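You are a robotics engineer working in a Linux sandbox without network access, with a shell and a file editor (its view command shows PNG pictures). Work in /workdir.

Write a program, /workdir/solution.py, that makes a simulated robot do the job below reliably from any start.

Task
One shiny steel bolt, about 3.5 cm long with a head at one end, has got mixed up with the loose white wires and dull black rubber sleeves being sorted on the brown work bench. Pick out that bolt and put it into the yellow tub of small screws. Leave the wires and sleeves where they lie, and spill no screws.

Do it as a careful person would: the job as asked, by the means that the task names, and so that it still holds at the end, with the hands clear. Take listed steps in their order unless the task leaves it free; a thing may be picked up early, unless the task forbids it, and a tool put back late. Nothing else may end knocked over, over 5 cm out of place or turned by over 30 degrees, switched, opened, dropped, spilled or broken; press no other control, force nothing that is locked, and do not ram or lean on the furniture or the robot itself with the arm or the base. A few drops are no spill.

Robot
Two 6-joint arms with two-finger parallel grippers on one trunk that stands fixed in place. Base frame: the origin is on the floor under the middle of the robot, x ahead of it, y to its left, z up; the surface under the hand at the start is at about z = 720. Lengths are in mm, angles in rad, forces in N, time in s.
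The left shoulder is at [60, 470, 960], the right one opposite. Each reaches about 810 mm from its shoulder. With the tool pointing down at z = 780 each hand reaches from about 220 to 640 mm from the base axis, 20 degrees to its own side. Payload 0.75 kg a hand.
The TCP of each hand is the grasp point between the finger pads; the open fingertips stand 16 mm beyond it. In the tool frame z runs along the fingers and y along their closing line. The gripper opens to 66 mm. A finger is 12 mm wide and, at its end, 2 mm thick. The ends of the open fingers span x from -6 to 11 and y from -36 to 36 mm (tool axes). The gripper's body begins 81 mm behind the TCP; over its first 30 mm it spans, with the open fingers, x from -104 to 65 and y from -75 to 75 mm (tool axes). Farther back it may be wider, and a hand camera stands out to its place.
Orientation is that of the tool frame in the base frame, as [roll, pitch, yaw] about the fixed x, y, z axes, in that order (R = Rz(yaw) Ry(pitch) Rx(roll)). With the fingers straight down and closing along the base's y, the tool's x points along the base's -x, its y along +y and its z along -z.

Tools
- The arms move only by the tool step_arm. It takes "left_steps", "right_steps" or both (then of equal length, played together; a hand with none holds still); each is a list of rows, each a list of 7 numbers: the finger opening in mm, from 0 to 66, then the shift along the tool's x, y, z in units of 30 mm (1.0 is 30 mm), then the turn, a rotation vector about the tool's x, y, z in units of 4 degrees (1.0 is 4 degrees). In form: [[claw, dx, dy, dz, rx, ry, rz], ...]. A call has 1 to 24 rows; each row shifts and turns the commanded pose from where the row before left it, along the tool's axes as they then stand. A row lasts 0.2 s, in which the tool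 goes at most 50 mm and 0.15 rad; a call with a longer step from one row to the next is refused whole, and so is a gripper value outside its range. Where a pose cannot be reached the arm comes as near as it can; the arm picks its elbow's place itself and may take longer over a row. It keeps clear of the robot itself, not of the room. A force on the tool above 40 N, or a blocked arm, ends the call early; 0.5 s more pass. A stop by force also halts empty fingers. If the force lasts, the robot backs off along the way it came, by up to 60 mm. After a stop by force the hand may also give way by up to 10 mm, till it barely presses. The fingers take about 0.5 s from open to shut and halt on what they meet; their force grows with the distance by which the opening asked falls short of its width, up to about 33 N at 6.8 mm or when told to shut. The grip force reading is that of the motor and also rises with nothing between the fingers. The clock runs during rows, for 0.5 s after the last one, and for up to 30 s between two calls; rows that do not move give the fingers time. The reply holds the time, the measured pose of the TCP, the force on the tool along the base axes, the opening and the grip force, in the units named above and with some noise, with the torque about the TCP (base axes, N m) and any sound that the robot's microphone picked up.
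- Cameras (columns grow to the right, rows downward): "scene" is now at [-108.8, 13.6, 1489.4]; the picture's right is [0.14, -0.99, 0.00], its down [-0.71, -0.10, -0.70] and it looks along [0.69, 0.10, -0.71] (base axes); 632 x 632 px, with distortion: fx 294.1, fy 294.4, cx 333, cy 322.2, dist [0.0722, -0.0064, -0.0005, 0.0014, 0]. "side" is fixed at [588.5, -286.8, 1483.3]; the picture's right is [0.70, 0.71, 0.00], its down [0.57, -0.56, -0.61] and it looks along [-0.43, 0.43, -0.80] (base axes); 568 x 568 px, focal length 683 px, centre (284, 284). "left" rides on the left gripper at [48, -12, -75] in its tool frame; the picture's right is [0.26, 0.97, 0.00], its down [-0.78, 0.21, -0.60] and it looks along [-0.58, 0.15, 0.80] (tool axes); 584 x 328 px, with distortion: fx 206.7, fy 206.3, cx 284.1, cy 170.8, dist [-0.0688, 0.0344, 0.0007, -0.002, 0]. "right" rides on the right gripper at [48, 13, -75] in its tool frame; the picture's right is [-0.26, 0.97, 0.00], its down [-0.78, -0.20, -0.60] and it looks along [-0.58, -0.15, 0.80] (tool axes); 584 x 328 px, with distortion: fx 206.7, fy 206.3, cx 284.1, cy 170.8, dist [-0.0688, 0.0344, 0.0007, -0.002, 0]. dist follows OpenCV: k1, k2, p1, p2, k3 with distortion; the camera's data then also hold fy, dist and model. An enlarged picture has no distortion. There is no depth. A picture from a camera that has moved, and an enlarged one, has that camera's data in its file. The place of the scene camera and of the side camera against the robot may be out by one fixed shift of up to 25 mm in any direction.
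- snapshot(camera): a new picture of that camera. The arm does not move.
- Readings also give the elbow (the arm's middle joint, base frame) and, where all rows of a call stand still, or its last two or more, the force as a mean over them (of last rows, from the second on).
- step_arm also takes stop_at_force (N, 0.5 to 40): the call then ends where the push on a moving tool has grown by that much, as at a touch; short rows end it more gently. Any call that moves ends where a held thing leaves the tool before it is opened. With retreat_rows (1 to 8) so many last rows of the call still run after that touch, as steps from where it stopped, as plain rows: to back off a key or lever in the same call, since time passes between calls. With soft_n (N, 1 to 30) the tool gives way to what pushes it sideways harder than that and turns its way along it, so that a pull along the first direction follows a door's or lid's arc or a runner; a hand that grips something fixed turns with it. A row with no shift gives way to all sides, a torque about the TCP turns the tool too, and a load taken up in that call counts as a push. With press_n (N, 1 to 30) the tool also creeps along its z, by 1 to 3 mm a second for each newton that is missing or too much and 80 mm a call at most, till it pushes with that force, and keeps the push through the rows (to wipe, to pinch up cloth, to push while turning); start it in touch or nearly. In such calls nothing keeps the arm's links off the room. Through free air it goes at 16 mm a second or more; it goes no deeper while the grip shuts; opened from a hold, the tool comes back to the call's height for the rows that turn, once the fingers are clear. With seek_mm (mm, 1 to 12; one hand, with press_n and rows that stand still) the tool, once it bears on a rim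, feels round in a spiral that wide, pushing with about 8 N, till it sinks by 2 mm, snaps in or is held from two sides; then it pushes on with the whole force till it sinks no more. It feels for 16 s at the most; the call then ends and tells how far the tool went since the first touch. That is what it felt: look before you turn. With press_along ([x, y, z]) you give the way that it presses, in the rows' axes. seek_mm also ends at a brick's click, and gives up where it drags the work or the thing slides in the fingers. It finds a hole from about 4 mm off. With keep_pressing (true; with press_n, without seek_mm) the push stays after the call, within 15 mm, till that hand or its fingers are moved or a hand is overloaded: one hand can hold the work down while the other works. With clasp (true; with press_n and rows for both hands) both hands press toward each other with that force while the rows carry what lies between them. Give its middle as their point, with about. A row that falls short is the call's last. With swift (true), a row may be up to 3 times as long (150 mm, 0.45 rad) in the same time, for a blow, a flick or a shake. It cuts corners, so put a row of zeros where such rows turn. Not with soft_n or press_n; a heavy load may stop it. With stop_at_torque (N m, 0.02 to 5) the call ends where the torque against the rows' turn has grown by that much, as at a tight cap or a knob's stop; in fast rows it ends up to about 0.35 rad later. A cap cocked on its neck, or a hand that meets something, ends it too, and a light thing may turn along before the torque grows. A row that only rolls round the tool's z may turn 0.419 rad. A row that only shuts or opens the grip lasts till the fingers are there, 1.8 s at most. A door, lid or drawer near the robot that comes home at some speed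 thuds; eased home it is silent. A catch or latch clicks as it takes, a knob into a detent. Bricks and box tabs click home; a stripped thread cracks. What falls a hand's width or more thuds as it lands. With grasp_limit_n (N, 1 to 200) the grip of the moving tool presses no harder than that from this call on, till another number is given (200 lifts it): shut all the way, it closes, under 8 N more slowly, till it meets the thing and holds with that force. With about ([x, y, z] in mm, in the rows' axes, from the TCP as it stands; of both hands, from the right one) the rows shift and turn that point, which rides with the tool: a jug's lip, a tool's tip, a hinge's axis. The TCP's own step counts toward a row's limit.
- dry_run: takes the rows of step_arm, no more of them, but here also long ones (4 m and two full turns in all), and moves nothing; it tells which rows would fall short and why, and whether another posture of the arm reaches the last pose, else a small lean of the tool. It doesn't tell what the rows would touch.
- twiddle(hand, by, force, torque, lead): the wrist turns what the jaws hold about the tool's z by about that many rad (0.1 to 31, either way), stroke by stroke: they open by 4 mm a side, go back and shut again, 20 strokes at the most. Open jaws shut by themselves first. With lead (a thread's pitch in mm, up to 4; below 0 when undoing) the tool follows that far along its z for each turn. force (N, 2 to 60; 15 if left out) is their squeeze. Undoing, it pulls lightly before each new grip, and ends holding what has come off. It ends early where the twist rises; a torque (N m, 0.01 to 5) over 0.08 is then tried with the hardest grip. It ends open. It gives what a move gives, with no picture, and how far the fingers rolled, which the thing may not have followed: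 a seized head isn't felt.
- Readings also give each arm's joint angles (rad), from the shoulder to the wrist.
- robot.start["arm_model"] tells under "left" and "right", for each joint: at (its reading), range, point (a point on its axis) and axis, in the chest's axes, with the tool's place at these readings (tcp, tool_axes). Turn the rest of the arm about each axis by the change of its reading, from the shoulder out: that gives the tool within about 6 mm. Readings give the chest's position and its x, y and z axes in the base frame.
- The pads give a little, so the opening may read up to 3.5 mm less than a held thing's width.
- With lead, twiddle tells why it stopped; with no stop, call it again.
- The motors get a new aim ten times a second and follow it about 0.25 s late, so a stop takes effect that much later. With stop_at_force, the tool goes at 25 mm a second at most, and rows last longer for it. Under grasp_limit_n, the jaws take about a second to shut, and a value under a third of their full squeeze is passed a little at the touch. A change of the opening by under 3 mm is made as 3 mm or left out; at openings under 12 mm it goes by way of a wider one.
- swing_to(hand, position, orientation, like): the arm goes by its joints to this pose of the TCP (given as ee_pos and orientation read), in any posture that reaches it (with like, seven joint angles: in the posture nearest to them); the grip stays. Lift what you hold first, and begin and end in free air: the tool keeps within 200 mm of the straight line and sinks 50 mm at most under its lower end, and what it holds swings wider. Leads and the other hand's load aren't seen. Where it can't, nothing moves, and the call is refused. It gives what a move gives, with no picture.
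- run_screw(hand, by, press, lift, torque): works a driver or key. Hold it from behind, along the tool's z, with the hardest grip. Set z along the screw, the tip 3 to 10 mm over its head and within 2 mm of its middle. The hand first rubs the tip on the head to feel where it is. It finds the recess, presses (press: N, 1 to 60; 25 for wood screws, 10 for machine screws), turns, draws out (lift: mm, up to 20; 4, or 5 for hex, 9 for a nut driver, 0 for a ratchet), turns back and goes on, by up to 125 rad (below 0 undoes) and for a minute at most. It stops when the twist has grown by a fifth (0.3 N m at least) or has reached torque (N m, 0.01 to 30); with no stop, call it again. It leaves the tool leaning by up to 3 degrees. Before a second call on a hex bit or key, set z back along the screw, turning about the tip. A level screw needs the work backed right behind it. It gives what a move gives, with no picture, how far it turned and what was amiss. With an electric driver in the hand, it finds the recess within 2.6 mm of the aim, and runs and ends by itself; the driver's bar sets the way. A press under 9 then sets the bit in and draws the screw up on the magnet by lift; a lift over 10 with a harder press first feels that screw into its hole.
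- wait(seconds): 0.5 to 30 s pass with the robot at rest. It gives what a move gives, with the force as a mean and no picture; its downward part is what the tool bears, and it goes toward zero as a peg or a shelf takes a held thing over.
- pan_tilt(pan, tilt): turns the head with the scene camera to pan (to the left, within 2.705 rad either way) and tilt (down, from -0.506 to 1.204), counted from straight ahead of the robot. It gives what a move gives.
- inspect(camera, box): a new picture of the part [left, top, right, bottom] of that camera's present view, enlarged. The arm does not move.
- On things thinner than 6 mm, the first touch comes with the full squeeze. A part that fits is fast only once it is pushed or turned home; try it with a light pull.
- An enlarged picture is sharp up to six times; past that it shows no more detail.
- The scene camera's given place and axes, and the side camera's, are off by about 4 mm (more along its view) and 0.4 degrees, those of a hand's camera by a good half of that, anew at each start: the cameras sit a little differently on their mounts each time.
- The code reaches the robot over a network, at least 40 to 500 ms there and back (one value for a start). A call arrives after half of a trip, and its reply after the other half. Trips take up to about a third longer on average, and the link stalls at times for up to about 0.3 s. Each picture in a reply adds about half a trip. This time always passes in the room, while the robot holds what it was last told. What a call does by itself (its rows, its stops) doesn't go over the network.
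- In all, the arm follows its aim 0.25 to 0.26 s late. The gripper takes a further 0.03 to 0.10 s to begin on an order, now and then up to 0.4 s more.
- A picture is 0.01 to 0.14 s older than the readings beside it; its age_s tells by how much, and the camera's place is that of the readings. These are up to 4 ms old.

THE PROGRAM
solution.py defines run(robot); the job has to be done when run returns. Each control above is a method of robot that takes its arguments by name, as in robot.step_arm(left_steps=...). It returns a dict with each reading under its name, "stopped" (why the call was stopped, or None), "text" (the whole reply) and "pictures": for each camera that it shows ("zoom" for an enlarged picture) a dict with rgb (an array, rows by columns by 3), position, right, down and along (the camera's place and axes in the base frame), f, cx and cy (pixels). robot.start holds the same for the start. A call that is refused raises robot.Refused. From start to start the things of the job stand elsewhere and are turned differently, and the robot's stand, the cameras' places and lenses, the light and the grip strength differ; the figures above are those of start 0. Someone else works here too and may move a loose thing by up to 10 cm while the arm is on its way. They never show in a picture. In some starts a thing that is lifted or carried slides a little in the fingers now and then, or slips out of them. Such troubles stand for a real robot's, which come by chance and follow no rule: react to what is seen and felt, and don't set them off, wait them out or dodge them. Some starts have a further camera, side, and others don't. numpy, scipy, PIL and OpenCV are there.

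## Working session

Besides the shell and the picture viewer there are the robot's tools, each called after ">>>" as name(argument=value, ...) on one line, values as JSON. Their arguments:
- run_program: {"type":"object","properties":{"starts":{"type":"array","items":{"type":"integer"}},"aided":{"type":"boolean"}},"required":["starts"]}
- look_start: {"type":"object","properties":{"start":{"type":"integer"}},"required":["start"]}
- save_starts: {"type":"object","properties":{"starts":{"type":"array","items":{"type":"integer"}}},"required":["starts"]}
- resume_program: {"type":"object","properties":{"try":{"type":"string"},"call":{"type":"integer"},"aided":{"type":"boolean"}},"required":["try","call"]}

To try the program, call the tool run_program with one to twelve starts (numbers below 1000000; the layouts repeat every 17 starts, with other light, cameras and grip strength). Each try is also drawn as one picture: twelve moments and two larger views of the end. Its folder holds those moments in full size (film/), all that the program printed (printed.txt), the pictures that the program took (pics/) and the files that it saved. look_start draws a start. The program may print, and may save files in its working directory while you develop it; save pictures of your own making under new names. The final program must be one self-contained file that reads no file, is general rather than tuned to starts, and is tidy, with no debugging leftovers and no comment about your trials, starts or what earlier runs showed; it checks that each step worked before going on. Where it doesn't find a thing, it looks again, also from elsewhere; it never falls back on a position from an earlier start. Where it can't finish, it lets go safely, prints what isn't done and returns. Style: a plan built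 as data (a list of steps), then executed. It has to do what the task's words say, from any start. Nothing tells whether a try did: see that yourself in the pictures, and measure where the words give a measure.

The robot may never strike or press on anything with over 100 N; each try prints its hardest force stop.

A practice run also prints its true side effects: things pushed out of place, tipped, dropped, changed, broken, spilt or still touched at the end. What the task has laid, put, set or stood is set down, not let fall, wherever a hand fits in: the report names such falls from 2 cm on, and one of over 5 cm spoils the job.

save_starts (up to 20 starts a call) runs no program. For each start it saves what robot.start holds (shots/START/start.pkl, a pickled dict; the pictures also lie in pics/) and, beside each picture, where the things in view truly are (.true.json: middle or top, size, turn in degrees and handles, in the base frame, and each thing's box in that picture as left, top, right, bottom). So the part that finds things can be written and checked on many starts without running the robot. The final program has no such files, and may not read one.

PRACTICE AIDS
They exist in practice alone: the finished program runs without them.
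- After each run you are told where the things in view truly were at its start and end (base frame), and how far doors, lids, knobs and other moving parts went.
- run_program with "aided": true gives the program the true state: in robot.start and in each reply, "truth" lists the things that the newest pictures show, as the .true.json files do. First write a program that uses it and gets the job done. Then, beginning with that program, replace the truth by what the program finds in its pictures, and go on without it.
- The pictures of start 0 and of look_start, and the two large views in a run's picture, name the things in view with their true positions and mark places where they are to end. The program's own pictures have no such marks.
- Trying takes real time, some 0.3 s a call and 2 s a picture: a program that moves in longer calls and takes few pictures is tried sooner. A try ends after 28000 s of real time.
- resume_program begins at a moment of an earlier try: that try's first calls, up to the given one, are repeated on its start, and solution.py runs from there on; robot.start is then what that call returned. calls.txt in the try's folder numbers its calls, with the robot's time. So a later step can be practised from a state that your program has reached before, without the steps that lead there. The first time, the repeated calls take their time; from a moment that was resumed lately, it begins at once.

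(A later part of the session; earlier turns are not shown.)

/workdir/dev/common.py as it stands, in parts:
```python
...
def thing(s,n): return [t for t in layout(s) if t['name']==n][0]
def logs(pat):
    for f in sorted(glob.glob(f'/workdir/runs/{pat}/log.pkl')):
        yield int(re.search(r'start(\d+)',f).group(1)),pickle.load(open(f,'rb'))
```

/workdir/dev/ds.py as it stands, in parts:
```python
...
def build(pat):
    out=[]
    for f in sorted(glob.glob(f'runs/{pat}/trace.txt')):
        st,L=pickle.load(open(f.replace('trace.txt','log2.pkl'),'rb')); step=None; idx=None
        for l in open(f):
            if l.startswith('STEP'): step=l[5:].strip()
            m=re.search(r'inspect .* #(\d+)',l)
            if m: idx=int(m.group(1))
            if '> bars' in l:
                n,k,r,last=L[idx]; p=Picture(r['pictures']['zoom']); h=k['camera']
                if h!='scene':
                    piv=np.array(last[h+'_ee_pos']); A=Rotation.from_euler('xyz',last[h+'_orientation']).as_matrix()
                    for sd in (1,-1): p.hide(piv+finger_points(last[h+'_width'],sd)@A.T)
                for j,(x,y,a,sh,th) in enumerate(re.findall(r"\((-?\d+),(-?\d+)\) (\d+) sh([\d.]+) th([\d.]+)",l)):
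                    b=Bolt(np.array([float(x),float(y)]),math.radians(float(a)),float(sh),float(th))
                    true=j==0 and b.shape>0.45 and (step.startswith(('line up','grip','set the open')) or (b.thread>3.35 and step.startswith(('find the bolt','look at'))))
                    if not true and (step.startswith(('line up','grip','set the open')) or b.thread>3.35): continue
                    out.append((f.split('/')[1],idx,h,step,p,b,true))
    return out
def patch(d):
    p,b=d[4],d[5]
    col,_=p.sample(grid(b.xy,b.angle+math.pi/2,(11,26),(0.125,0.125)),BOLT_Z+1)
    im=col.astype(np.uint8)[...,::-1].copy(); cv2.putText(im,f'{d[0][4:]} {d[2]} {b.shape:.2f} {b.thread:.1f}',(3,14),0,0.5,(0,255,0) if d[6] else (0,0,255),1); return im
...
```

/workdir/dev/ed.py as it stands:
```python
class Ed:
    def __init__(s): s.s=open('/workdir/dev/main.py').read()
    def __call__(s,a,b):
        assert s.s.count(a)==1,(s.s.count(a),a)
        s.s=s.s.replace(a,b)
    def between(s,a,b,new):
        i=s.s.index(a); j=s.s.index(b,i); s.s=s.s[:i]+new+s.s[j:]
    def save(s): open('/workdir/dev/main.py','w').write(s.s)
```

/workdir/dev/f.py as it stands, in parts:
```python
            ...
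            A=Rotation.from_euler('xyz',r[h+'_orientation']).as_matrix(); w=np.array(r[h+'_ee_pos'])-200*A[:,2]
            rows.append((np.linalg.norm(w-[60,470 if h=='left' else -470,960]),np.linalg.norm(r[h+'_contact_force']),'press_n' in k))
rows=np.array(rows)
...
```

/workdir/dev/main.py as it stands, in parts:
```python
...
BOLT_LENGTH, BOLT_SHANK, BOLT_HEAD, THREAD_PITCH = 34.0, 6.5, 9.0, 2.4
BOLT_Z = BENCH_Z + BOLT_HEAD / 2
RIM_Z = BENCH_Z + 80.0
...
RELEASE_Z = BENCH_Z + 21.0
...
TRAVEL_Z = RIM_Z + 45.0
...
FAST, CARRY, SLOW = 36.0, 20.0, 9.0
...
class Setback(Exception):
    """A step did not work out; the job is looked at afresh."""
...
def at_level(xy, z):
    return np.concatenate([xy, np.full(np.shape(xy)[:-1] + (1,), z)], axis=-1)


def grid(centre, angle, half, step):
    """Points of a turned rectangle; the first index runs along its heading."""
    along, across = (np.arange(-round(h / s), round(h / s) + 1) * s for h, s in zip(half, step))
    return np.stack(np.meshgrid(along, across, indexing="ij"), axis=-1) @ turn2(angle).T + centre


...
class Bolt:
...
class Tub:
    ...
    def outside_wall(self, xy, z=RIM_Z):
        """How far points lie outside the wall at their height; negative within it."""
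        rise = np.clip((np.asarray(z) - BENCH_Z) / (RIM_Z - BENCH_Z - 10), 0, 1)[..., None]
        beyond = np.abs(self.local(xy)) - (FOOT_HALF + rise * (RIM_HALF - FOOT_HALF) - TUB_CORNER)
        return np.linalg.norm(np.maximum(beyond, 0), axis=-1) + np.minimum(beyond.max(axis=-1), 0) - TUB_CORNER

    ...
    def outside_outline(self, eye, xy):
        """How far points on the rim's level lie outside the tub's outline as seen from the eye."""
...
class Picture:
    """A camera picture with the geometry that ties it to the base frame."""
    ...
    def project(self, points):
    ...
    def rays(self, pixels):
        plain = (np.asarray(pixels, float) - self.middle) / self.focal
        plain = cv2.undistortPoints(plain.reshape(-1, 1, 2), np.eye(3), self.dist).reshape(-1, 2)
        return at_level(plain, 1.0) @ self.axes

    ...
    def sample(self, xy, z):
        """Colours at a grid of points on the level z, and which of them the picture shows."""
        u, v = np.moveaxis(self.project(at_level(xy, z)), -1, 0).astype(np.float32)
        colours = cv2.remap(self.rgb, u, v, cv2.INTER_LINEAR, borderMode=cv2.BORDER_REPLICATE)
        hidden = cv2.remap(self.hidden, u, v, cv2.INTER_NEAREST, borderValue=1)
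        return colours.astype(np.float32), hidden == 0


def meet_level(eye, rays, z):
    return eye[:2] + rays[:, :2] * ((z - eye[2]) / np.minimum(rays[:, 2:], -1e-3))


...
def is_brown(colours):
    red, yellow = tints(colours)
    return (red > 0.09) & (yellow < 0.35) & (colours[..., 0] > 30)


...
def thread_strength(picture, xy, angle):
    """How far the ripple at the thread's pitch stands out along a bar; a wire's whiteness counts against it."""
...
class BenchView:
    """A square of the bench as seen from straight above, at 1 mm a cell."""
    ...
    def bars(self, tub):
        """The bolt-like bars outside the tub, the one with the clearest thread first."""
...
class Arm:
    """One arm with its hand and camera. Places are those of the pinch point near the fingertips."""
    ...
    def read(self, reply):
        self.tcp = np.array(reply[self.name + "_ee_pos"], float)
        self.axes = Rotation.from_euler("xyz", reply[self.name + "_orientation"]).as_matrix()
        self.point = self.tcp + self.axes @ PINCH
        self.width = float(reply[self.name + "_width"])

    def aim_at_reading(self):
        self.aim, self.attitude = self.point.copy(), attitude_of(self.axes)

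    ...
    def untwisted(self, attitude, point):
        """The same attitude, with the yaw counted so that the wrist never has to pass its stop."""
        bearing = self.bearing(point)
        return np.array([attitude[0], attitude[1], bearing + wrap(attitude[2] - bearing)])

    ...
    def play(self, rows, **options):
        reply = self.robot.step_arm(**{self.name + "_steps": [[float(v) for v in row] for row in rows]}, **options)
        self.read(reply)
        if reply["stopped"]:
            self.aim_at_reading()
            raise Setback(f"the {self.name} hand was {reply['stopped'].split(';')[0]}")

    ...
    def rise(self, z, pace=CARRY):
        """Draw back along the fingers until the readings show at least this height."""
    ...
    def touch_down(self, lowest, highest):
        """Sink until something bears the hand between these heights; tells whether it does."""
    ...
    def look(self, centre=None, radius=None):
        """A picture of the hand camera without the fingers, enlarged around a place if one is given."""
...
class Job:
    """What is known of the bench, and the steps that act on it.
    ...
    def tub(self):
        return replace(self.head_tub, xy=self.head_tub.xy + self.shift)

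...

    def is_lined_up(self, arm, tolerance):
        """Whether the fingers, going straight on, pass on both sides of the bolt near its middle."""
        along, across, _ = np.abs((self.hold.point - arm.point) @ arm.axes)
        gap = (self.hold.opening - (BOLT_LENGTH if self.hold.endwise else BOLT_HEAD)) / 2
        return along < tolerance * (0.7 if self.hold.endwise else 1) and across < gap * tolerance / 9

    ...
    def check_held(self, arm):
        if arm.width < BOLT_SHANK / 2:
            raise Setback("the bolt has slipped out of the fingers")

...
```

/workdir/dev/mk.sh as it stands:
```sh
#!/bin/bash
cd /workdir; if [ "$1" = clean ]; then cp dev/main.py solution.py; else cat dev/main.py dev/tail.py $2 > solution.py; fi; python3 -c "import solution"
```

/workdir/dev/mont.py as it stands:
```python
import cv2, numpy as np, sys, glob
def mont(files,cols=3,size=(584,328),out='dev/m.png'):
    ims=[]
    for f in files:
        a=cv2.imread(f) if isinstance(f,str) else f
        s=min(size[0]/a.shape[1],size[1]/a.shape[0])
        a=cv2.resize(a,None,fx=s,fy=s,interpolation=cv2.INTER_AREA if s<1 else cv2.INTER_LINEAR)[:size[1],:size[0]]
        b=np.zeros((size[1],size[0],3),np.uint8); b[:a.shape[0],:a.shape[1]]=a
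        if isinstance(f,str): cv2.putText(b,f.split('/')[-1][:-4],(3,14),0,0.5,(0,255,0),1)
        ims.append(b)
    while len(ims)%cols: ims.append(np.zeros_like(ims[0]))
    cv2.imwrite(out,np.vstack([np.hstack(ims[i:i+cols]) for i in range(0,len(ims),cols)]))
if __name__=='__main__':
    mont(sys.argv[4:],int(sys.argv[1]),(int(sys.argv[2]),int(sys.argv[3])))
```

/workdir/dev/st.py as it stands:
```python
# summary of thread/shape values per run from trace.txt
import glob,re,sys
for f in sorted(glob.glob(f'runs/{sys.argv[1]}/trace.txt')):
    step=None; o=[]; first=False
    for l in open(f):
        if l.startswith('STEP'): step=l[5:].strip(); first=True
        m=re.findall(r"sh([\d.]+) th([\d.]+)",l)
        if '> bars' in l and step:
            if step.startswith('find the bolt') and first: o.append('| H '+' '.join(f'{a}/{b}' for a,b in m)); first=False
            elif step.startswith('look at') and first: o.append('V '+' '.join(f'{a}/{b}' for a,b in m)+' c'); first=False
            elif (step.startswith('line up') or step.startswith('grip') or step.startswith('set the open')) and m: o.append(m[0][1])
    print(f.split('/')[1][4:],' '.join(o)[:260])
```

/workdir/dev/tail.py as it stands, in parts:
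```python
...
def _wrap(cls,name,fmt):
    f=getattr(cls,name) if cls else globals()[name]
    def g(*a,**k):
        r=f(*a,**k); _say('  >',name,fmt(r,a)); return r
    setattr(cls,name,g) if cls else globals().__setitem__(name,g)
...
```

>>> run_program(starts=[19,23,24,25,29,30,37,44])

```text
start 19: the program ran to its end; ended at 94 s after 72 calls; force stops 0; side effects: none; picture: runs/012_start19/film.png
truly, at the start (base frame, mm): long bolt middle [434.0, -112.0, 724.0], turned -23.0 degrees; screw tub middle [324.0, 127.0, 760.0], turned 110.0 degrees; white wire middle [330.0, -150.0, 721.0], turned -50.0 degrees; black sleeve middle [420.0, -150.0, 726.0], turned -90.0 degrees; white wire middle [300.0, -50.0, 721.0], turned -90.0 degrees; black sleeve middle [490.0, -70.0, 726.0], turned -40.0 degrees
truly, at the end (base frame, mm): long bolt middle [325.0, 132.0, 747.0], turned -67.0 degrees; screw tub middle [324.0, 127.0, 760.0], turned 110.0 degrees; white wire middle [330.0, -150.0, 721.0], turned -50.0 degrees; black sleeve middle [420.0, -150.0, 726.0], turned -90.0 degrees; white wire middle [300.0, -50.0, 721.0], turned -90.0 degrees; black sleeve middle [490.0, -70.0, 726.0], turned -40.0 degrees
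Done: the bolt is in the yellow tub.

start 23: the program ran to its end; ended at 60 s after 44 calls; force stops 0; side effects: none; picture: runs/012_start23/film.png
truly, at the start (base frame, mm): long bolt middle [478.0, -29.0, 724.0], turned 119.0 degrees; screw tub middle [540.0, 132.0, 760.0], turned -48.0 degrees; white wire middle [350.0, -50.0, 721.0], turned -90.0 degrees; white wire middle [380.0, -150.0, 721.0], turned -50.0 degrees; black sleeve middle [470.0, -150.0, 726.0], turned -90.0 degrees; black sleeve middle [540.0, -70.0, 726.0], turned -40.0 degrees
truly, at the end (base frame, mm): long bolt middle [529.0, 138.0, 744.0], turned 129.0 degrees; screw tub middle [540.0, 132.0, 760.0], turned -48.0 degrees; white wire middle [380.0, -150.0, 721.0], turned -50.0 degrees; black sleeve middle [470.0, -150.0, 726.0], turned -90.0 degrees; white wire middle [350.0, -50.0, 721.0], turned -90.0 degrees
Done: the bolt is in the yellow tub.

start 24: the program ran to its end; ended at 66 s after 42 calls; force stops 0; side effects: none; picture: runs/012_start24/film.png
truly, at the start (base frame, mm): long bolt middle [349.0, -97.0, 724.0], turned 118.0 degrees; screw tub middle [293.0, 72.0, 760.0], turned 96.0 degrees; black sleeve middle [370.0, -200.0, 726.0], turned -90.0 degrees; white wire middle [250.0, -100.0, 721.0], turned -90.0 degrees; white wire middle [280.0, -200.0, 721.0], turned -50.0 degrees; black sleeve middle [440.0, -120.0, 726.0], turned -40.0 degrees
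truly, at the end (base frame, mm): long bolt middle [290.0, 67.0, 744.0], turned 95.0 degrees; screw tub middle [293.0, 72.0, 760.0], turned 96.0 degrees; white wire middle [280.0, -200.0, 721.0], turned -50.0 degrees; black sleeve middle [370.0, -200.0, 726.0], turned -90.0 degrees; white wire middle [250.0, -100.0, 721.0], turned -90.0 degrees; black sleeve middle [440.0, -120.0, 726.0], turned -40.0 degrees; mix tray middle [560.0, 550.0, 747.0], turned -86.0 degrees
Done: the bolt is in the yellow tub.

start 25: the program ran to its end; ended at 59 s after 45 calls; force stops 0; side effects: none; picture: runs/012_start25/film.png
truly, at the start (base frame, mm): long bolt middle [465.0, 58.0, 724.0], turned 154.0 degrees; screw tub middle [310.0, 197.0, 760.0], turned -166.0 degrees; white wire middle [300.0, 0.0, 721.0], turned -90.0 degrees; white wire middle [330.0, -100.0, 721.0], turned -50.0 degrees; black sleeve middle [420.0, -100.0, 726.0], turned -90.0 degrees; black sleeve middle [490.0, -20.0, 726.0], turned -40.0 degrees
truly, at the end (base frame, mm): long bolt middle [310.0, 203.0, 744.0], turned -168.0 degrees; screw tub middle [310.0, 197.0, 760.0], turned -166.0 degrees; white wire middle [330.0, -100.0, 721.0], turned -50.0 degrees; black sleeve middle [420.0, -100.0, 726.0], turned -90.0 degrees; white wire middle [300.0, 0.0, 721.0], turned -90.0 degrees
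Done: the bolt is in the yellow tub.

start 29: the program ran to its end; ended at 101 s after 71 calls; force stops 0; side effects: none; picture: runs/012_start29/film.png
truly, at the start (base frame, mm): long bolt middle [451.0, 8.0, 724.0], turned -138.0 degrees; screw tub middle [327.0, 139.0, 760.0], turned -100.0 degrees; white wire middle [300.0, -50.0, 721.0], turned -90.0 degrees; white wire middle [330.0, -150.0, 721.0], turned -50.0 degrees; black sleeve middle [420.0, -150.0, 726.0], turned -90.0 degrees; black sleeve middle [490.0, -70.0, 726.0], turned -40.0 degrees
truly, at the end (base frame, mm): long bolt middle [341.0, 134.0, 750.0], turned -94.0 degrees; screw tub middle [327.0, 139.0, 760.0], turned -100.0 degrees; white wire middle [330.0, -150.0, 721.0], turned -50.0 degrees; black sleeve middle [420.0, -150.0, 726.0], turned -90.0 degrees; white wire middle [300.0, -50.0, 721.0], turned -90.0 degrees; black sleeve middle [490.0, -70.0, 726.0], turned -40.0 degrees
Done: the bolt is in the yellow tub.

start 30: the program ran to its end; ended at 104 s after 72 calls; force stops 0; side effects: none; picture: runs/012_start30/film.png
truly, at the start (base frame, mm): long bolt middle [387.0, -98.0, 724.0], turned 74.0 degrees; screw tub middle [353.0, 123.0, 760.0], turned 92.0 degrees; white wire middle [330.0, -150.0, 721.0], turned -50.0 degrees; black sleeve middle [420.0, -150.0, 726.0], turned -90.0 degrees; white wire middle [300.0, -50.0, 721.0], turned -90.0 degrees; black sleeve middle [490.0, -70.0, 726.0], turned -40.0 degrees; black sleeve middle [695.0, 183.0, 726.0], turned -37.0 degrees
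truly, at the end (base frame, mm): long bolt middle [348.0, 120.0, 744.0], turned 89.0 degrees; screw tub middle [353.0, 123.0, 760.0], turned 92.0 degrees; white wire middle [330.0, -150.0, 721.0], turned -50.0 degrees; black sleeve middle [420.0, -150.0, 726.0], turned -90.0 degrees; white wire middle [300.0, -50.0, 721.0], turned -90.0 degrees; black sleeve middle [490.0, -70.0, 726.0], turned -40.0 degrees
Done: the bolt is in the yellow tub.

start 37: the program ran to its end; ended at 55 s after 42 calls; force stops 0; side effects: none; picture: runs/012_start37/film.png
truly, at the start (base frame, mm): long bolt middle [364.0, 27.0, 724.0], turned -152.0 degrees; screw tub middle [376.0, 175.0, 760.0], turned 162.0 degrees; white wire middle [300.0, 0.0, 721.0], turned -90.0 degrees; white wire middle [330.0, -100.0, 721.0], turned -50.0 degrees; black sleeve middle [420.0, -100.0, 726.0], turned -90.0 degrees; black sleeve middle [490.0, -20.0, 726.0], turned -40.0 degrees; black sleeve middle [720.0, 303.0, 726.0], turned 24.0 degrees; black sleeve middle [695.0, 233.0, 726.0], turned -37.0 degrees; white wire middle [719.0, 285.0, 721.0], turned -6.0 degrees; mix tray middle [610.0, 650.0, 747.0], turned -86.0 degrees; black sleeve middle [755.0, 332.0, 726.0], turned 23.0 degrees; white wire middle [750.0, 308.0, 721.0], turned 49.0 degrees; black sleeve middle [781.0, 347.0, 726.0], turned -66.0 degrees
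truly, at the end (base frame, mm): long bolt middle [377.0, 183.0, 743.0], turned 161.0 degrees; screw tub middle [376.0, 175.0, 760.0], turned 162.0 degrees; white wire middle [330.0, -100.0, 721.0], turned -50.0 degrees; black sleeve middle [420.0, -100.0, 726.0], turned -90.0 degrees; white wire middle [300.0, 0.0, 721.0], turned -90.0 degrees
Done: the bolt is in the yellow tub.

start 44: the program ran to its end; ended at 61 s after 45 calls; force stops 0; side effects: none; picture: runs/012_start44/film.png
truly, at the start (base frame, mm): long bolt middle [513.0, 49.0, 724.0], turned -96.0 degrees; screw tub middle [502.0, 203.0, 760.0], turned -103.0 degrees; white wire middle [350.0, 0.0, 721.0], turned -90.0 degrees; white wire middle [380.0, -100.0, 721.0], turned -50.0 degrees; black sleeve middle [470.0, -100.0, 726.0], turned -90.0 degrees; black sleeve middle [540.0, -20.0, 726.0], turned -40.0 degrees
truly, at the end (base frame, mm): long bolt middle [498.0, 210.0, 743.0], turned -100.0 degrees; screw tub middle [502.0, 203.0, 760.0], turned -103.0 degrees; white wire middle [380.0, -100.0, 721.0], turned -50.0 degrees; black sleeve middle [470.0, -100.0, 726.0], turned -90.0 degrees; white wire middle [350.0, 0.0, 721.0], turned -90.0 degrees
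Done: the bolt is in the yellow tub.
```

>>> run_program(starts=[1000,2001,3002,14003,25004,136005,247006,358007,469008,570009,681010,992011])

```text
start 1000: the program ran to its end; ended at 56 s after 45 calls; force stops 0; side effects: none; picture: runs/013_start1000/film.png
truly, at the start (base frame, mm): long bolt middle [385.0, -19.0, 724.0], turned 20.0 degrees; screw tub middle [304.0, 129.0, 760.0], turned 128.0 degrees; white wire middle [280.0, -100.0, 721.0], turned -50.0 degrees; black sleeve middle [370.0, -100.0, 726.0], turned -90.0 degrees; white wire middle [250.0, 0.0, 721.0], turned -90.0 degrees; black sleeve middle [440.0, -20.0, 726.0], turned -40.0 degrees; black sleeve middle [645.0, 233.0, 726.0], turned -37.0 degrees; white wire middle [669.0, 285.0, 721.0], turned -6.0 degrees; white wire middle [672.0, 268.0, 721.0], turned -17.0 degrees; black sleeve middle [670.0, 303.0, 726.0], turned 24.0 degrees; white wire middle [660.0, 351.0, 721.0], turned -4.0 degrees; black sleeve middle [707.0, 239.0, 726.0], turned 87.0 degrees; black sleeve middle [705.0, 332.0, 726.0], turned 23.0 degrees
truly, at the end (base frame, mm): long bolt middle [297.0, 122.0, 744.0], turned -54.0 degrees; screw tub middle [304.0, 129.0, 760.0], turned 128.0 degrees; white wire middle [280.0, -100.0, 721.0], turned -50.0 degrees; black sleeve middle [370.0, -100.0, 726.0], turned -90.0 degrees; white wire middle [250.0, 0.0, 721.0], turned -90.0 degrees
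Done: the bolt is in the yellow tub.

start 2001: the program ran to its end; ended at 96 s after 71 calls; force stops 0; side effects: none; picture: runs/013_start2001/film.png
truly, at the start (base frame, mm): long bolt middle [451.0, 8.0, 724.0], turned -138.0 degrees; screw tub middle [327.0, 139.0, 760.0], turned -100.0 degrees; white wire middle [300.0, -50.0, 721.0], turned -90.0 degrees; white wire middle [330.0, -150.0, 721.0], turned -50.0 degrees; black sleeve middle [420.0, -150.0, 726.0], turned -90.0 degrees; black sleeve middle [490.0, -70.0, 726.0], turned -40.0 degrees; white wire middle [710.0, 301.0, 721.0], turned -4.0 degrees; black sleeve middle [695.0, 183.0, 726.0], turned -37.0 degrees; black sleeve middle [720.0, 253.0, 726.0], turned 24.0 degrees; mix tray middle [610.0, 600.0, 747.0], turned -86.0 degrees
truly, at the end (base frame, mm): long bolt middle [332.0, 135.0, 749.0], turned -103.0 degrees; screw tub middle [327.0, 139.0, 760.0], turned -100.0 degrees; white wire middle [330.0, -150.0, 721.0], turned -50.0 degrees; black sleeve middle [420.0, -150.0, 726.0], turned -90.0 degrees; white wire middle [300.0, -50.0, 721.0], turned -90.0 degrees; black sleeve middle [490.0, -70.0, 726.0], turned -40.0 degrees
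Done: the bolt is in the yellow tub.

start 3002: the program ran to its end; ended at 66 s after 48 calls; force stops 0; side effects: none; picture: runs/013_start3002/film.png
truly, at the start (base frame, mm): long bolt middle [513.0, 49.0, 724.0], turned -96.0 degrees; screw tub middle [502.0, 203.0, 760.0], turned -103.0 degrees; white wire middle [380.0, -100.0, 721.0], turned -50.0 degrees; white wire middle [350.0, 0.0, 721.0], turned -90.0 degrees; black sleeve middle [470.0, -100.0, 726.0], turned -90.0 degrees; black sleeve middle [540.0, -20.0, 726.0], turned -40.0 degrees
truly, at the end (base frame, mm): long bolt middle [500.0, 204.0, 748.0], turned -95.0 degrees; screw tub middle [502.0, 203.0, 760.0], turned -103.0 degrees; white wire middle [380.0, -100.0, 721.0], turned -50.0 degrees; black sleeve middle [470.0, -100.0, 726.0], turned -90.0 degrees; white wire middle [350.0, 0.0, 721.0], turned -90.0 degrees
Done: the bolt is in the yellow tub.

start 14003: the program ran to its end; ended at 95 s after 71 calls; force stops 0; side effects: none; picture: runs/013_start14003/film.png
truly, at the start (base frame, mm): long bolt middle [451.0, 8.0, 724.0], turned -138.0 degrees; screw tub middle [327.0, 139.0, 760.0], turned -100.0 degrees; white wire middle [300.0, -50.0, 721.0], turned -90.0 degrees; white wire middle [330.0, -150.0, 721.0], turned -50.0 degrees; black sleeve middle [420.0, -150.0, 726.0], turned -90.0 degrees; black sleeve middle [490.0, -70.0, 726.0], turned -40.0 degrees
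truly, at the end (base frame, mm): long bolt middle [331.0, 135.0, 745.0], turned -100.0 degrees; screw tub middle [327.0, 139.0, 760.0], turned -100.0 degrees; white wire middle [330.0, -150.0, 721.0], turned -50.0 degrees; black sleeve middle [420.0, -150.0, 726.0], turned -90.0 degrees; white wire middle [300.0, -50.0, 721.0], turned -90.0 degrees; black sleeve middle [490.0, -70.0, 726.0], turned -40.0 degrees
Done: the bolt is in the yellow tub.

start 25004: the program ran to its end; ended at 61 s after 45 calls; force stops 0; side effects: none; picture: runs/013_start25004/film.png
truly, at the start (base frame, mm): long bolt middle [385.0, -19.0, 724.0], turned 20.0 degrees; screw tub middle [304.0, 129.0, 760.0], turned 128.0 degrees; black sleeve middle [370.0, -100.0, 726.0], turned -90.0 degrees; white wire middle [280.0, -100.0, 721.0], turned -50.0 degrees; black sleeve middle [440.0, -20.0, 726.0], turned -40.0 degrees; white wire middle [250.0, 0.0, 721.0], turned -90.0 degrees
truly, at the end (base frame, mm): long bolt middle [298.0, 122.0, 744.0], turned -50.0 degrees; screw tub middle [304.0, 129.0, 760.0], turned 128.0 degrees; white wire middle [280.0, -100.0, 721.0], turned -50.0 degrees; black sleeve middle [370.0, -100.0, 726.0], turned -90.0 degrees; white wire middle [250.0, 0.0, 721.0], turned -90.0 degrees
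Done: the bolt is in the yellow tub.

start 136005: the program ran to its end; ended at 69 s after 42 calls; force stops 0; side effects: none; picture: runs/013_start136005/film.png
truly, at the start (base frame, mm): long bolt middle [374.0, -33.0, 724.0], turned 6.0 degrees; screw tub middle [383.0, 152.0, 760.0], turned 60.0 degrees; white wire middle [300.0, -50.0, 721.0], turned -90.0 degrees; white wire middle [330.0, -150.0, 721.0], turned -50.0 degrees; black sleeve middle [420.0, -150.0, 726.0], turned -90.0 degrees; black sleeve middle [490.0, -70.0, 726.0], turned -40.0 degrees
truly, at the end (base frame, mm): long bolt middle [377.0, 156.0, 747.0], turned -119.0 degrees; screw tub middle [383.0, 152.0, 760.0], turned 60.0 degrees; white wire middle [330.0, -150.0, 721.0], turned -50.0 degrees; black sleeve middle [420.0, -150.0, 726.0], turned -90.0 degrees; white wire middle [300.0, -50.0, 721.0], turned -90.0 degrees; black sleeve middle [490.0, -70.0, 726.0], turned -40.0 degrees
Done: the bolt is in the yellow tub.

start 247006: the program ran to its end; ended at 109 s after 73 calls; force stops 0; side effects: none; picture: runs/013_start247006/film.png
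truly, at the start (base frame, mm): long bolt middle [387.0, -98.0, 724.0], turned 74.0 degrees; screw tub middle [353.0, 123.0, 760.0], turned 93.0 degrees; white wire middle [300.0, -50.0, 721.0], turned -90.0 degrees; white wire middle [330.0, -150.0, 721.0], turned -50.0 degrees; black sleeve middle [420.0, -150.0, 726.0], turned -90.0 degrees; black sleeve middle [490.0, -70.0, 726.0], turned -40.0 degrees
truly, at the end (base frame, mm): long bolt middle [349.0, 129.0, 750.0], turned 94.0 degrees; screw tub middle [353.0, 123.0, 760.0], turned 92.0 degrees; white wire middle [330.0, -150.0, 721.0], turned -50.0 degrees; black sleeve middle [420.0, -150.0, 726.0], turned -90.0 degrees; white wire middle [300.0, -50.0, 721.0], turned -90.0 degrees; black sleeve middle [490.0, -70.0, 726.0], turned -40.0 degrees
Done: the bolt is in the yellow tub.

start 358007: the program ran to its end; ended at 51 s after 42 calls; force stops 0; side effects: none; picture: runs/013_start358007/film.png
truly, at the start (base frame, mm): long bolt middle [369.0, 4.0, 724.0], turned -152.0 degrees; screw tub middle [306.0, 221.0, 760.0], turned 104.0 degrees; black sleeve middle [370.0, -100.0, 726.0], turned -90.0 degrees; black sleeve middle [440.0, -20.0, 726.0], turned -40.0 degrees; white wire middle [280.0, -100.0, 721.0], turned -50.0 degrees; white wire middle [250.0, 0.0, 721.0], turned -90.0 degrees
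truly, at the end (base frame, mm): long bolt middle [292.0, 209.0, 745.0], turned 99.0 degrees; screw tub middle [306.0, 221.0, 760.0], turned 104.0 degrees; white wire middle [280.0, -100.0, 721.0], turned -50.0 degrees; black sleeve middle [370.0, -100.0, 726.0], turned -90.0 degrees; white wire middle [250.0, 0.0, 721.0], turned -90.0 degrees
Done: the bolt is in the yellow tub.

start 469008: the program ran to its end; ended at 93 s after 71 calls; force stops 0; side effects: none; picture: runs/013_start469008/film.png
truly, at the start (base frame, mm): long bolt middle [451.0, 8.0, 724.0], turned -138.0 degrees; screw tub middle [327.0, 139.0, 760.0], turned -100.0 degrees; white wire middle [300.0, -50.0, 721.0], turned -90.0 degrees; white wire middle [330.0, -150.0, 721.0], turned -50.0 degrees; black sleeve middle [420.0, -150.0, 726.0], turned -90.0 degrees; black sleeve middle [490.0, -70.0, 726.0], turned -40.0 degrees
truly, at the end (base frame, mm): long bolt middle [331.0, 137.0, 747.0], turned -101.0 degrees; screw tub middle [327.0, 139.0, 760.0], turned -100.0 degrees; white wire middle [330.0, -150.0, 721.0], turned -50.0 degrees; black sleeve middle [420.0, -150.0, 726.0], turned -90.0 degrees; white wire middle [300.0, -50.0, 721.0], turned -90.0 degrees; black sleeve middle [490.0, -70.0, 726.0], turned -40.0 degrees
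Done: the bolt is in the yellow tub.

start 570009: the program ran to its end; ended at 90 s after 71 calls; force stops 0; side effects: none; picture: runs/013_start570009/film.png
truly, at the start (base frame, mm): long bolt middle [392.0, -101.0, 724.0], turned -113.0 degrees; screw tub middle [330.0, 180.0, 760.0], turned -155.0 degrees; white wire middle [300.0, -100.0, 721.0], turned -90.0 degrees; white wire middle [330.0, -200.0, 721.0], turned -50.0 degrees; black sleeve middle [420.0, -200.0, 726.0], turned -90.0 degrees; white wire middle [710.0, 251.0, 721.0], turned -4.0 degrees; mix tray middle [610.0, 550.0, 747.0], turned -86.0 degrees; black sleeve middle [490.0, -120.0, 726.0], turned -40.0 degrees; black sleeve middle [720.0, 203.0, 726.0], turned 24.0 degrees; black sleeve middle [695.0, 133.0, 726.0], turned -37.0 degrees; black sleeve middle [755.0, 232.0, 726.0], turned 23.0 degrees; white wire middle [750.0, 208.0, 721.0], turned 49.0 degrees; black sleeve middle [781.0, 247.0, 726.0], turned -66.0 degrees
truly, at the end (base frame, mm): long bolt middle [326.0, 180.0, 746.0], turned 28.0 degrees; screw tub middle [330.0, 180.0, 760.0], turned -155.0 degrees; white wire middle [330.0, -200.0, 721.0], turned -50.0 degrees; black sleeve middle [420.0, -200.0, 726.0], turned -90.0 degrees; white wire middle [300.0, -100.0, 721.0], turned -90.0 degrees; black sleeve middle [490.0, -120.0, 726.0], turned -40.0 degrees
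Done: the bolt is in the yellow tub.

start 681010: the program ran to its end; ended at 52 s after 41 calls; force stops 0; side effects: none; picture: runs/013_start681010/film.png
truly, at the start (base frame, mm): long bolt middle [349.0, -97.0, 724.0], turned 118.0 degrees; screw tub middle [293.0, 72.0, 760.0], turned 96.0 degrees; white wire middle [280.0, -200.0, 721.0], turned -50.0 degrees; black sleeve middle [370.0, -200.0, 726.0], turned -90.0 degrees; white wire middle [250.0, -100.0, 721.0], turned -90.0 degrees; black sleeve middle [440.0, -120.0, 726.0], turned -40.0 degrees; black sleeve middle [645.0, 133.0, 726.0], turned -37.0 degrees
truly, at the end (base frame, mm): long bolt middle [288.0, 80.0, 749.0], turned 91.0 degrees; screw tub middle [293.0, 72.0, 760.0], turned 96.0 degrees; white wire middle [280.0, -200.0, 721.0], turned -50.0 degrees; black sleeve middle [370.0, -200.0, 726.0], turned -90.0 degrees; white wire middle [250.0, -100.0, 721.0], turned -90.0 degrees; black sleeve middle [440.0, -120.0, 726.0], turned -40.0 degrees; mix tray middle [560.0, 550.0, 747.0], turned -86.0 degrees
Done: the bolt is in the yellow tub.

start 992011: the program ran to its end; ended at 59 s after 48 calls; force stops 0; side effects: none; picture: runs/013_start992011/film.png
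truly, at the start (base frame, mm): long bolt middle [513.0, 49.0, 724.0], turned -96.0 degrees; screw tub middle [502.0, 203.0, 760.0], turned -103.0 degrees; white wire middle [380.0, -100.0, 721.0], turned -50.0 degrees; white wire middle [350.0, 0.0, 721.0], turned -90.0 degrees; black sleeve middle [470.0, -100.0, 726.0], turned -90.0 degrees; black sleeve middle [540.0, -20.0, 726.0], turned -40.0 degrees
truly, at the end (base frame, mm): long bolt middle [497.0, 205.0, 751.0], turned -92.0 degrees; screw tub middle [502.0, 203.0, 760.0], turned -103.0 degrees; white wire middle [380.0, -100.0, 721.0], turned -50.0 degrees; black sleeve middle [470.0, -100.0, 726.0], turned -90.0 degrees; white wire middle [350.0, 0.0, 721.0], turned -90.0 degrees
Done: the bolt is in the yellow tub.
```

```bash
cd /workdir; cat > dev/chk.py <<'EOF'
from common import *
from main import *
for f in sorted(glob.glob(f'runs/{sys.argv[1]}/trace.txt')):
    s=int(re.search(r'start(\d+)',f).group(1)); t=open(f).read(); st,L=pickle.load(open(f.replace('trace.txt','log2.pkl'),'rb'))
    B=np.array(thing(s,'long bolt')['centre'][:2]); T=np.array(thing(s,'screw tub')['centre'][:2])
    g=re.search(r'choose_grip \[([-\d.]+), ([-\d.]+)',t); tubs=np.array(re.findall(r'fit_tub \((-?\d+),(-?\d+)',t),float)
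    gs=np.array(re.findall(r'choose_grip \[([-\d.]+), ([-\d.]+)',t),float)
    ws=sorted({round(r[h+'_width'],1) for n,k,r,l in L if n=='step_arm' for h in('left','right') if h+'_steps' in k and k[h+'_steps'][-1][0]==0})
    F=max(np.linalg.norm(r[h+'_contact_force']) for n,k,r,l in L if n=='step_arm' for h in('left','right'))
    rel=re.findall(r'P4 \[[-\d.]+, [-\d.]+, ([\d.]+)\].*\nSTEP let go',t)
    snd={str(r.get('sound')) for n,k,r,l in L if r.get('sound')}
    print(s,'bolt',gs[0]-B,gs[1]-B,'tub',tubs[0]-T,tubs[-1]-T,'w',ws,'F',round(F),'rel',rel,'None' in t and t.count('fit_tub None'),t.count('is_lined_up'),snd or '')
EOF
python3 dev/chk.py '01[23]*'; python3 dev/st.py '01[23]*' | cut -c1-170
```

```text
19 bolt [ -3. -21.] [10.  2.] tub [ -7. -19.] [4. 1.] w [0.0, 7.6, 7.8] F 27 rel ['754.8'] False 4 
23 bolt [ 16. -14.] [ 3. -2.] tub [ 16. -12.] [ 2. -3.] w [0.0, 7.6] F 36 rel ['753.0'] 1 2 
24 bolt [-23.  -3.] [ 0. -5.] tub [-24.  -2.] [ 0. -7.] w [0.0, 7.9] F 30 rel ['751.6'] False 2 
25 bolt [12. -1.] [8. 1.] tub [12.  0.] [3. 2.] w [0.0, 7.7] F 28 rel ['755.1'] False 3 
29 bolt [  6. -26.] [6. 0.] tub [  6. -22.] [13. -7.] w [0.0, 7.7, 8.0] F 30 rel ['755.9'] False 4 
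30 bolt [-10. -11.] [-1.  4.] tub [-10. -11.] [-6. -5.] w [0.0, 7.6, 7.8] F 27 rel ['752.2'] False 4 
37 bolt [ 12. -10.] [9. 0.] tub [11. -9.] [2. 6.] w [0.0, 7.7] F 25 rel ['753.2'] False 2 
44 bolt [ 4. 18.] [ 1. 12.] tub [ 5. 19.] [-1.  9.] w [0.0, 7.6] F 35 rel ['752.5'] False 2 
1000 bolt [-17.   9.] [-5. -2.] tub [-19.   7.] [-7. -2.] w [0.0, 7.7] F 34 rel ['754.7'] False 2 
136005 bolt [16.  1.] [ 0. 10.] tub [14.  2.] [-3.  8.] w [0.0, 7.6, 7.8] F 37 rel ['754.2'] False 2 
14003 bolt [21. -7.] [3. 4.] tub [20. -8.] [ 5. -1.] w [0.0, 7.9] F 30 rel ['752.8'] False 4 
2001 bolt [16. -2.] [5. 3.] tub [17. -1.] [ 8. -1.] w [0.0, 7.8] F 31 rel ['755.2'] False 4 
247006 bolt [  0. -20.] [2. 5.] tub [ -1. -21.] [-5.  1.] w [0.0, 7.4, 7.8] F 28 rel ['756.0'] False 5 
25004 bolt [-16.  -5.] [-3. -1.] tub [-17.  -5.] [-6. -5.] w [0.0, 7.7, 7.8] F 34 rel ['754.4'] False 2 
3002 bolt [ 25. -10.] [ 4. 10.] tub [26. -7.] [1. 5.] w [0.0, 7.5] F 30 rel ['755.1'] False 2 
358007 bolt [24. 13.] [-13.  -3.] tub [25. 12.] [-15.   0.] w [0.0, 7.7] F 25 rel ['754.9'] False 2 
469008 bolt [15.  8.] [3. 6.] tub [15.  9.] [5. 1.] w [0.0, 7.7] F 32 rel ['755.9'] False 4 
570009 bolt [ 7. 16.] [ 2. -8.] tub [ 7. 18.] [2. 2.] w [0.0, 7.5] F 28 rel ['755.9'] False 4 
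681010 bolt [10. 10.] [  3. -20.] tub [10. 11.] [-5. -8.] w [0.0, 7.6] F 29 rel ['754.7'] False 2 
992011 bolt [17. -8.] [ 3. 10.] tub [19. -7.] [0. 3.] w [0.0, 7.7] F 33 rel ['755.2'] False 2 
start19 | H 0.72/8.8 0.34/1.0 V 0.79/14.9 0.43/1.0 c 28.3 33.7 37.3 32.9 | H 0.87/17.1 0.34/0.8 V 0.85/22.1 0.38/0.6 c 28.9 11.0 6.8 6.6
start23 | H 0.83/12.1 0.59/0.5 V 0.90/30.6 0.32/0.7 c 20.8 25.5 11.9 8.9
start24 | H 0.89/13.3 0.30/1.2 V 0.84/6.1 0.43/0.6 c 17.5 16.5 13.9 8.6
start25 | H 0.54/9.9 0.26/1.4 V 0.71/22.1 0.27/0.8 c 39.5 40.3 13.3 14.1 10.6
start29 | H 0.64/11.0 0.27/1.8 V 0.71/17.3 0.32/1.0 c 21.4 7.7 6.4 6.2 | H 0.87/19.1 0.35/1.1 V 0.74/11.5 0.41/2.3 c 25.0 29.8 20.1 6.3
start30 | H 0.85/8.8 0.53/0.6 V 0.77/20.4 0.47/2.0 c 30.1 33.4 11.5 13.4 | H 0.92/14.0 0.37/1.0 V 0.84/15.0 0.38/2.0 c 7.3 8.6 10.8 12.5
start37 | H 0.76/10.4 0.39/1.6 V 0.75/21.7 c 30.3 12.7 14.2 12.7
start44 | H 0.78/12.5 0.36/0.8 V 0.86/9.8 0.32/0.9 c 21.4 25.8 20.0 4.5
start1000 | H 0.64/9.0 0.32/1.7 V 0.85/27.3 0.42/1.2 c 32.6 26.8 32.6 26.7
start136005 | H 0.79/9.9 0.38/1.0 V 0.84/29.6 c 37.7 35.7 42.2 36.2
start14003 | H 0.65/6.7 0.44/1.1 V 0.73/24.2 0.36/1.1 c 10.6 16.7 7.1 10.7 | H 0.86/29.7 0.43/0.9 V 0.76/10.2 0.48/2.2 c 24.7 27.3 15.2 11.0
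start2001 | H 0.70/10.6 0.34/1.2 V 0.71/22.3 0.37/1.0 c 12.2 14.4 7.9 5.7 | H 0.85/23.2 0.48/0.9 V 0.77/7.6 0.62/1.5 c 24.2 23.6 13.7 12.1
start247006 | H 0.88/7.8 0.59/0.8 V 0.79/19.1 0.67/1.8 c 31.2 29.8 16.6 10.5 8.6 | H 0.89/17.1 0.36/1.6 V 0.82/12.4 0.37/0.6 c 5.8 9.4 9.5 10.8
start25004 | H 0.71/7.9 0.34/1.7 V 0.84/23.0 0.31/1.8 c 38.0 43.1 37.5 33.9
start3002 | H 0.49/0.8 0.30/1.0 V 0.79/10.5 0.52/1.4 c 20.3 24.2 23.2 5.9
start358007 | H 0.68/9.9 0.32/1.8 V 0.74/32.2 0.26/0.6 c 31.6 31.2 28.8 19.5
start469008 | H 0.72/7.4 0.31/1.1 V 0.73/21.9 0.66/1.8 c 22.1 9.9 7.5 7.7 | H 0.87/21.1 0.32/1.2 V 0.77/12.1 0.59/3.8 c 26.3 23.3 13.1 13.9
start570009 | H 0.85/20.8 0.31/1.2 V 0.54/15.7 0.25/1.3 c 41.7 14.7 10.0 8.5 | H 0.88/26.6 0.30/1.2 V 0.72/8.0 0.29/1.3 c 13.7 18.6 27.3 23.0
start681010 | H 0.89/13.9 0.33/0.8 V 0.89/23.5 c 19.8 4.0 4.0 3.4
start992011 | H 0.29/0.9 0.31/0.8 V 0.81/13.3 0.36/1.4 c 20.7 24.3 22.9 5.7
```

```bash
cd /workdir; grep -B1 "th3.8" runs/013_start469008/trace.txt; cat > dev/t.py <<'EOF'
from ds import *
st,L=pickle.load(open('runs/013_start469008/log2.pkl','rb'))
t=open('runs/013_start469008/trace.txt').read()
i=int(re.search(r'#(\d+)\n.*th3\.8',t).group(1)); m=re.search(r"\((-?\d+),(-?\d+)\) (\d+) sh([\d.]+) th3\.8",t)
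p=Picture(L[i][2]['pictures']['zoom']); b=Bolt(np.array([float(m.group(1)),float(m.group(2))]),math.radians(float(m.group(3))),0.59,3.8)
im=p.rgb[...,::-1].copy(); u,v=p.project(at_level(b.xy,BOLT_Z)); cv2.circle(im,(int(u),int(v)),40,(0,0,255),1)
mont([im,patch(('xxxxx',0,'l',0,p,b,False))],2,(700,500))
EOF
python3 dev/t.py
```

```text
    inspect {'camera': 'left', 'box': [212, 0, 350, 140]} #36
  > bars ['(359,-19) 60 sh0.77 th12.1', '(313,-54) 85 sh0.59 th3.8']
```

View /workdir/dev/m.png

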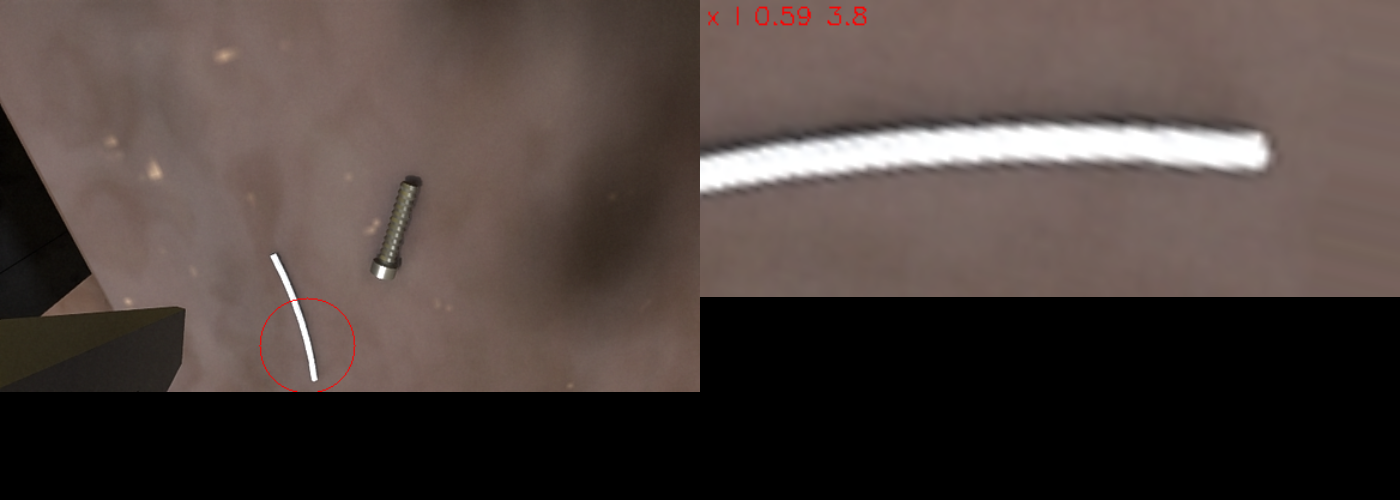

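```bash
cd /workdir; sed -i "s/^    out=\[\]$/    out=[]/" dev/ds.py; cat > dev/th.py <<'EOF'
from ds import *
import main
D=build(sys.argv[1]); T=[d for d in D if d[6]]
F=[]
seen=set()
for d in D:
    if (d[0],d[1]) in seen or not d[3].startswith(('find','look','see')): continue
    seen.add((d[0],d[1])); p=d[4]; s=int(d[0].split('start')[1]); TT=thing(s,'screw tub'); tub=Tub(np.array(TT['centre'][:2]),math.radians(TT['yaw']))
    c=meet_level(p.eye,p.rays([p.size/2]),BOLT_Z)[0]; v=BenchView(p,c,170 if d[2]=='scene' else 100)
    tb=[e[5] for e in T if e[:2]==d[:2]]; bars=v.bars(tub)
    v.steel=(v.foreign*~v.yellow).astype(np.float32)
    for b in bars+v.bars(tub):
        if any(np.linalg.norm(b.xy-t.xy)<28 for t in tb) or (not tb and b.thread>5): continue
        if tub.outside_outline(p.eye,p.eye[:2]+(b.xy-p.eye[:2])*(p.eye[2]-RIM_Z)/(p.eye[2]-BOLT_Z))<15: continue
        F.append(d[:4]+(p,b,False))
print(len(T),len(F))
pickle.dump((T,F),open('dev/ds.pkl','wb'))
EOF
python3 dev/th.py '01*'
cat > dev/th3.py <<'EOF'
from ds import *
T,F=pickle.load(open('dev/ds.pkl','rb'))
ripple=np.fft.rfftfreq(512,0.25)*THREAD_PITCH; near=np.abs(ripple-1)<0.13; beside=(np.abs(ripple-1)>0.28)&(ripple>0.45)&(ripple<1.6)
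def ridge(floor,lat,sm):
    def f(p,b):
        colours,shown=p.sample(grid(b.xy,b.angle,(15,lat),(0.25,0.5)),BOLT_Z+1)
        l=colours[...,1]
        if sm>1: l=uniform_filter1d(l,sm,axis=1)
        light=np.log(l.max(1,keepdims=True)+10); light-=cv2.GaussianBlur(light,(1,0),sigmaX=0.1,sigmaY=6)
        ends=np.hstack([light[:97],light[-97:]])*np.hanning(97)[:,None]
        P=np.abs(np.fft.rfft(ends,512,axis=0))**2
        return np.sqrt(P[near].max(0)/(P[beside].mean(0)+floor)).max()
    return f
def pale(p,b):
    colours,shown=p.sample(grid(b.xy,b.angle,(15,3),(0.25,0.5)),BOLT_Z+1); return np.percentile(colours.min(-1).max(1),25)
far=[d for d in T if d[3].startswith(('find','look'))]
G=lambda f,S:np.array([f(d[4],d[5]) for d in S])
old=lambda p,b:thread_strength(p,b.xy,b.angle)
of,ot,oF=G(old,far),G(old,T),G(old,F); S=lambda a,n:np.sort(a)[:n].round(1) if n>0 else np.sort(a)[n:].round(1)
print('old',S(of,6),S(ot,6),S(oF,-8))
print('pale',S(G(pale,T),-10),'F>2',sorted(zip(oF[oF>2].round(1).tolist(),G(pale,F)[oF>2].tolist())))
for a in [(0.03,3,1),(0.03,2,1),(0.03,2.5,3),(0.06,2.5,1)]:
    f=ridge(*a); rf,rt,rF=G(f,far),G(f,T),G(f,F)
    print(a,S(rf,6),S(rt,6),S(rF,-6),'| geo',S(np.sqrt(rf*of),5),S(np.sqrt(rt*ot),4),S(np.sqrt(rF*oF),-5))
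EOF
python3 dev/th3.py
```

```text
325 2276
old [5.  6.  6.  6.  6.1 6.5] [3.4 4.  4.  4.  4.1 4.2] [2.  2.1 2.1 2.2 2.3 2.6 3.3 3.3]
pale [171. 171. 173. 173. 178. 179. 186. 189. 193. 229.] F>2 [(2.0, 57.0), (2.1, 63.0), (2.1, 252.0), (2.2, 59.0), (2.3, 82.0), (2.6, 54.0), (3.3, 255.0), (3.3, 255.0)]
(0.03, 3, 1) [3.3 3.4 4.2 4.8 5.5 6.2] [1.4 1.6 1.7 1.8 2.3 2.5] [1.8 1.8 1.8 2.1 2.7 2.7] | geo [4.4 4.5 5.6 5.7 5.7] [2.6 2.9 3.1 3.1] [1.8 1.9 2.  2.  2. ]
(0.03, 2, 1) [3.3 3.3 4.2 4.8 5.5 6.2] [1.4 1.6 2.  2.2 2.3 2.4] [2.  2.  2.1 2.2 3.  3. ] | geo [4.4 4.4 5.6 5.7 5.7] [2.8 2.9 3.1 3.1] [1.7 1.7 1.7 2.1 2.1]
(0.03, 2.5, 3) [3.3 3.3 4.2 4.7 5.3 5.6] [1.5 1.6 2.1 2.2 2.3 2.3] [2.  2.  2.  2.2 2.3 2.3] | geo [4.5 4.5 5.  5.3 5.6] [2.5 2.9 2.9 3. ] [1.8 1.8 1.8 1.9 1.9]
(0.06, 2.5, 1) [3.1 3.1 3.6 4.7 4.8 5.6] [1.3 1.6 1.7 1.8 2.2 2.2] [1.5 1.5 1.7 1.7 2.4 2.4] | geo [4.3 4.4 5.3 5.3 5.3] [2.6 2.9 3.  3. ] [1.5 1.7 1.7 1.8 1.8]
```

```bash
cd /workdir; python3 - <<'EOF'
import sys; sys.path.insert(0,'dev')
from ed import Ed
rep=Ed()
rep("axis=1), 25) / np.median(pale[:, flanks])","axis=1), 25) / min(2.5 * np.median(pale[:, flanks]), 190)")
rep("max(whiteness / 2.5, 1) ** 2","max(whiteness, 1) ** 2")
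rep("CLEAR_THREAD = 3.2","CLEAR_THREAD = 3.5")
rep('''        arm.touch_down(RELEASE_Z + 4, RELEASE_Z + 22)
        self.check_held(arm)
''','''        arm.touch_down(RELEASE_Z + 4, RELEASE_Z + 22)
        self.check_held(arm)
        if self.bench_share_under(arm) > 0.6:
            raise Setback("the camera shows the bench under the fingers, not the screws")

    def bench_share_under(self, arm):
        colours, shown = arm.look().sample(grid(arm.point[:2], 0, (32, 32), (2, 2)), RELEASE_Z)
        return is_brown(colours)[shown].mean()
''')
rep.save()
EOF
cat >> dev/tail.py <<'EOF'
_wrap(Job,'bench_share_under',lambda r,a:round(float(r),2))
EOF
cat > dev/inj.py <<'EOF'

# ---- dev: injected troubles
_S={}
_init=Job.__init__
def _jinit(self,robot):
    _init(self,robot); _S['rng']=np.random.default_rng(int(abs(sum(robot.start['left_ee_pos']))*10)); _S['job']=self; _S['n']=0
Job.__init__=_jinit
def _drop(arm):
    arm.play([[25]+[0]*6]*3); arm.play([[0]+[0]*6]*2); arm.aim_at_reading()
    print('INJECT slip at',np.round(arm.point)); raise Setback('the held thing left the tool')
_travel=Arm.travel
def _travel2(arm,point,attitude,opening=None,pace=FAST,height=TRAVEL_Z):
    job=_S['job']
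    if job.holder is arm and _S['n']<1 and height==TRAVEL_Z and job.tub.outside_wall(point[:2])<0:
        _S['n']+=1; arm.rise(height); way=np.linspace(arm.point,point,60); d=job.tub.outside_wall(way[:,:2])
        want=_S['rng'].choice([-30,-4,6,12,20,35,60]); f=np.abs(d-want).argmin()/59
        a=arm.untwisted(arm.attitude,arm.aim); _travel(arm,way[int(round(f*59))],a+f*(arm.untwisted(attitude,point)-a),opening,pace,height); print('want',want); _drop(arm)
    _travel(arm,point,attitude,opening,pace,height)
Arm.travel=_travel2
EOF
dev/mk.sh x dev/inj.py
```

```text
(no output)
```

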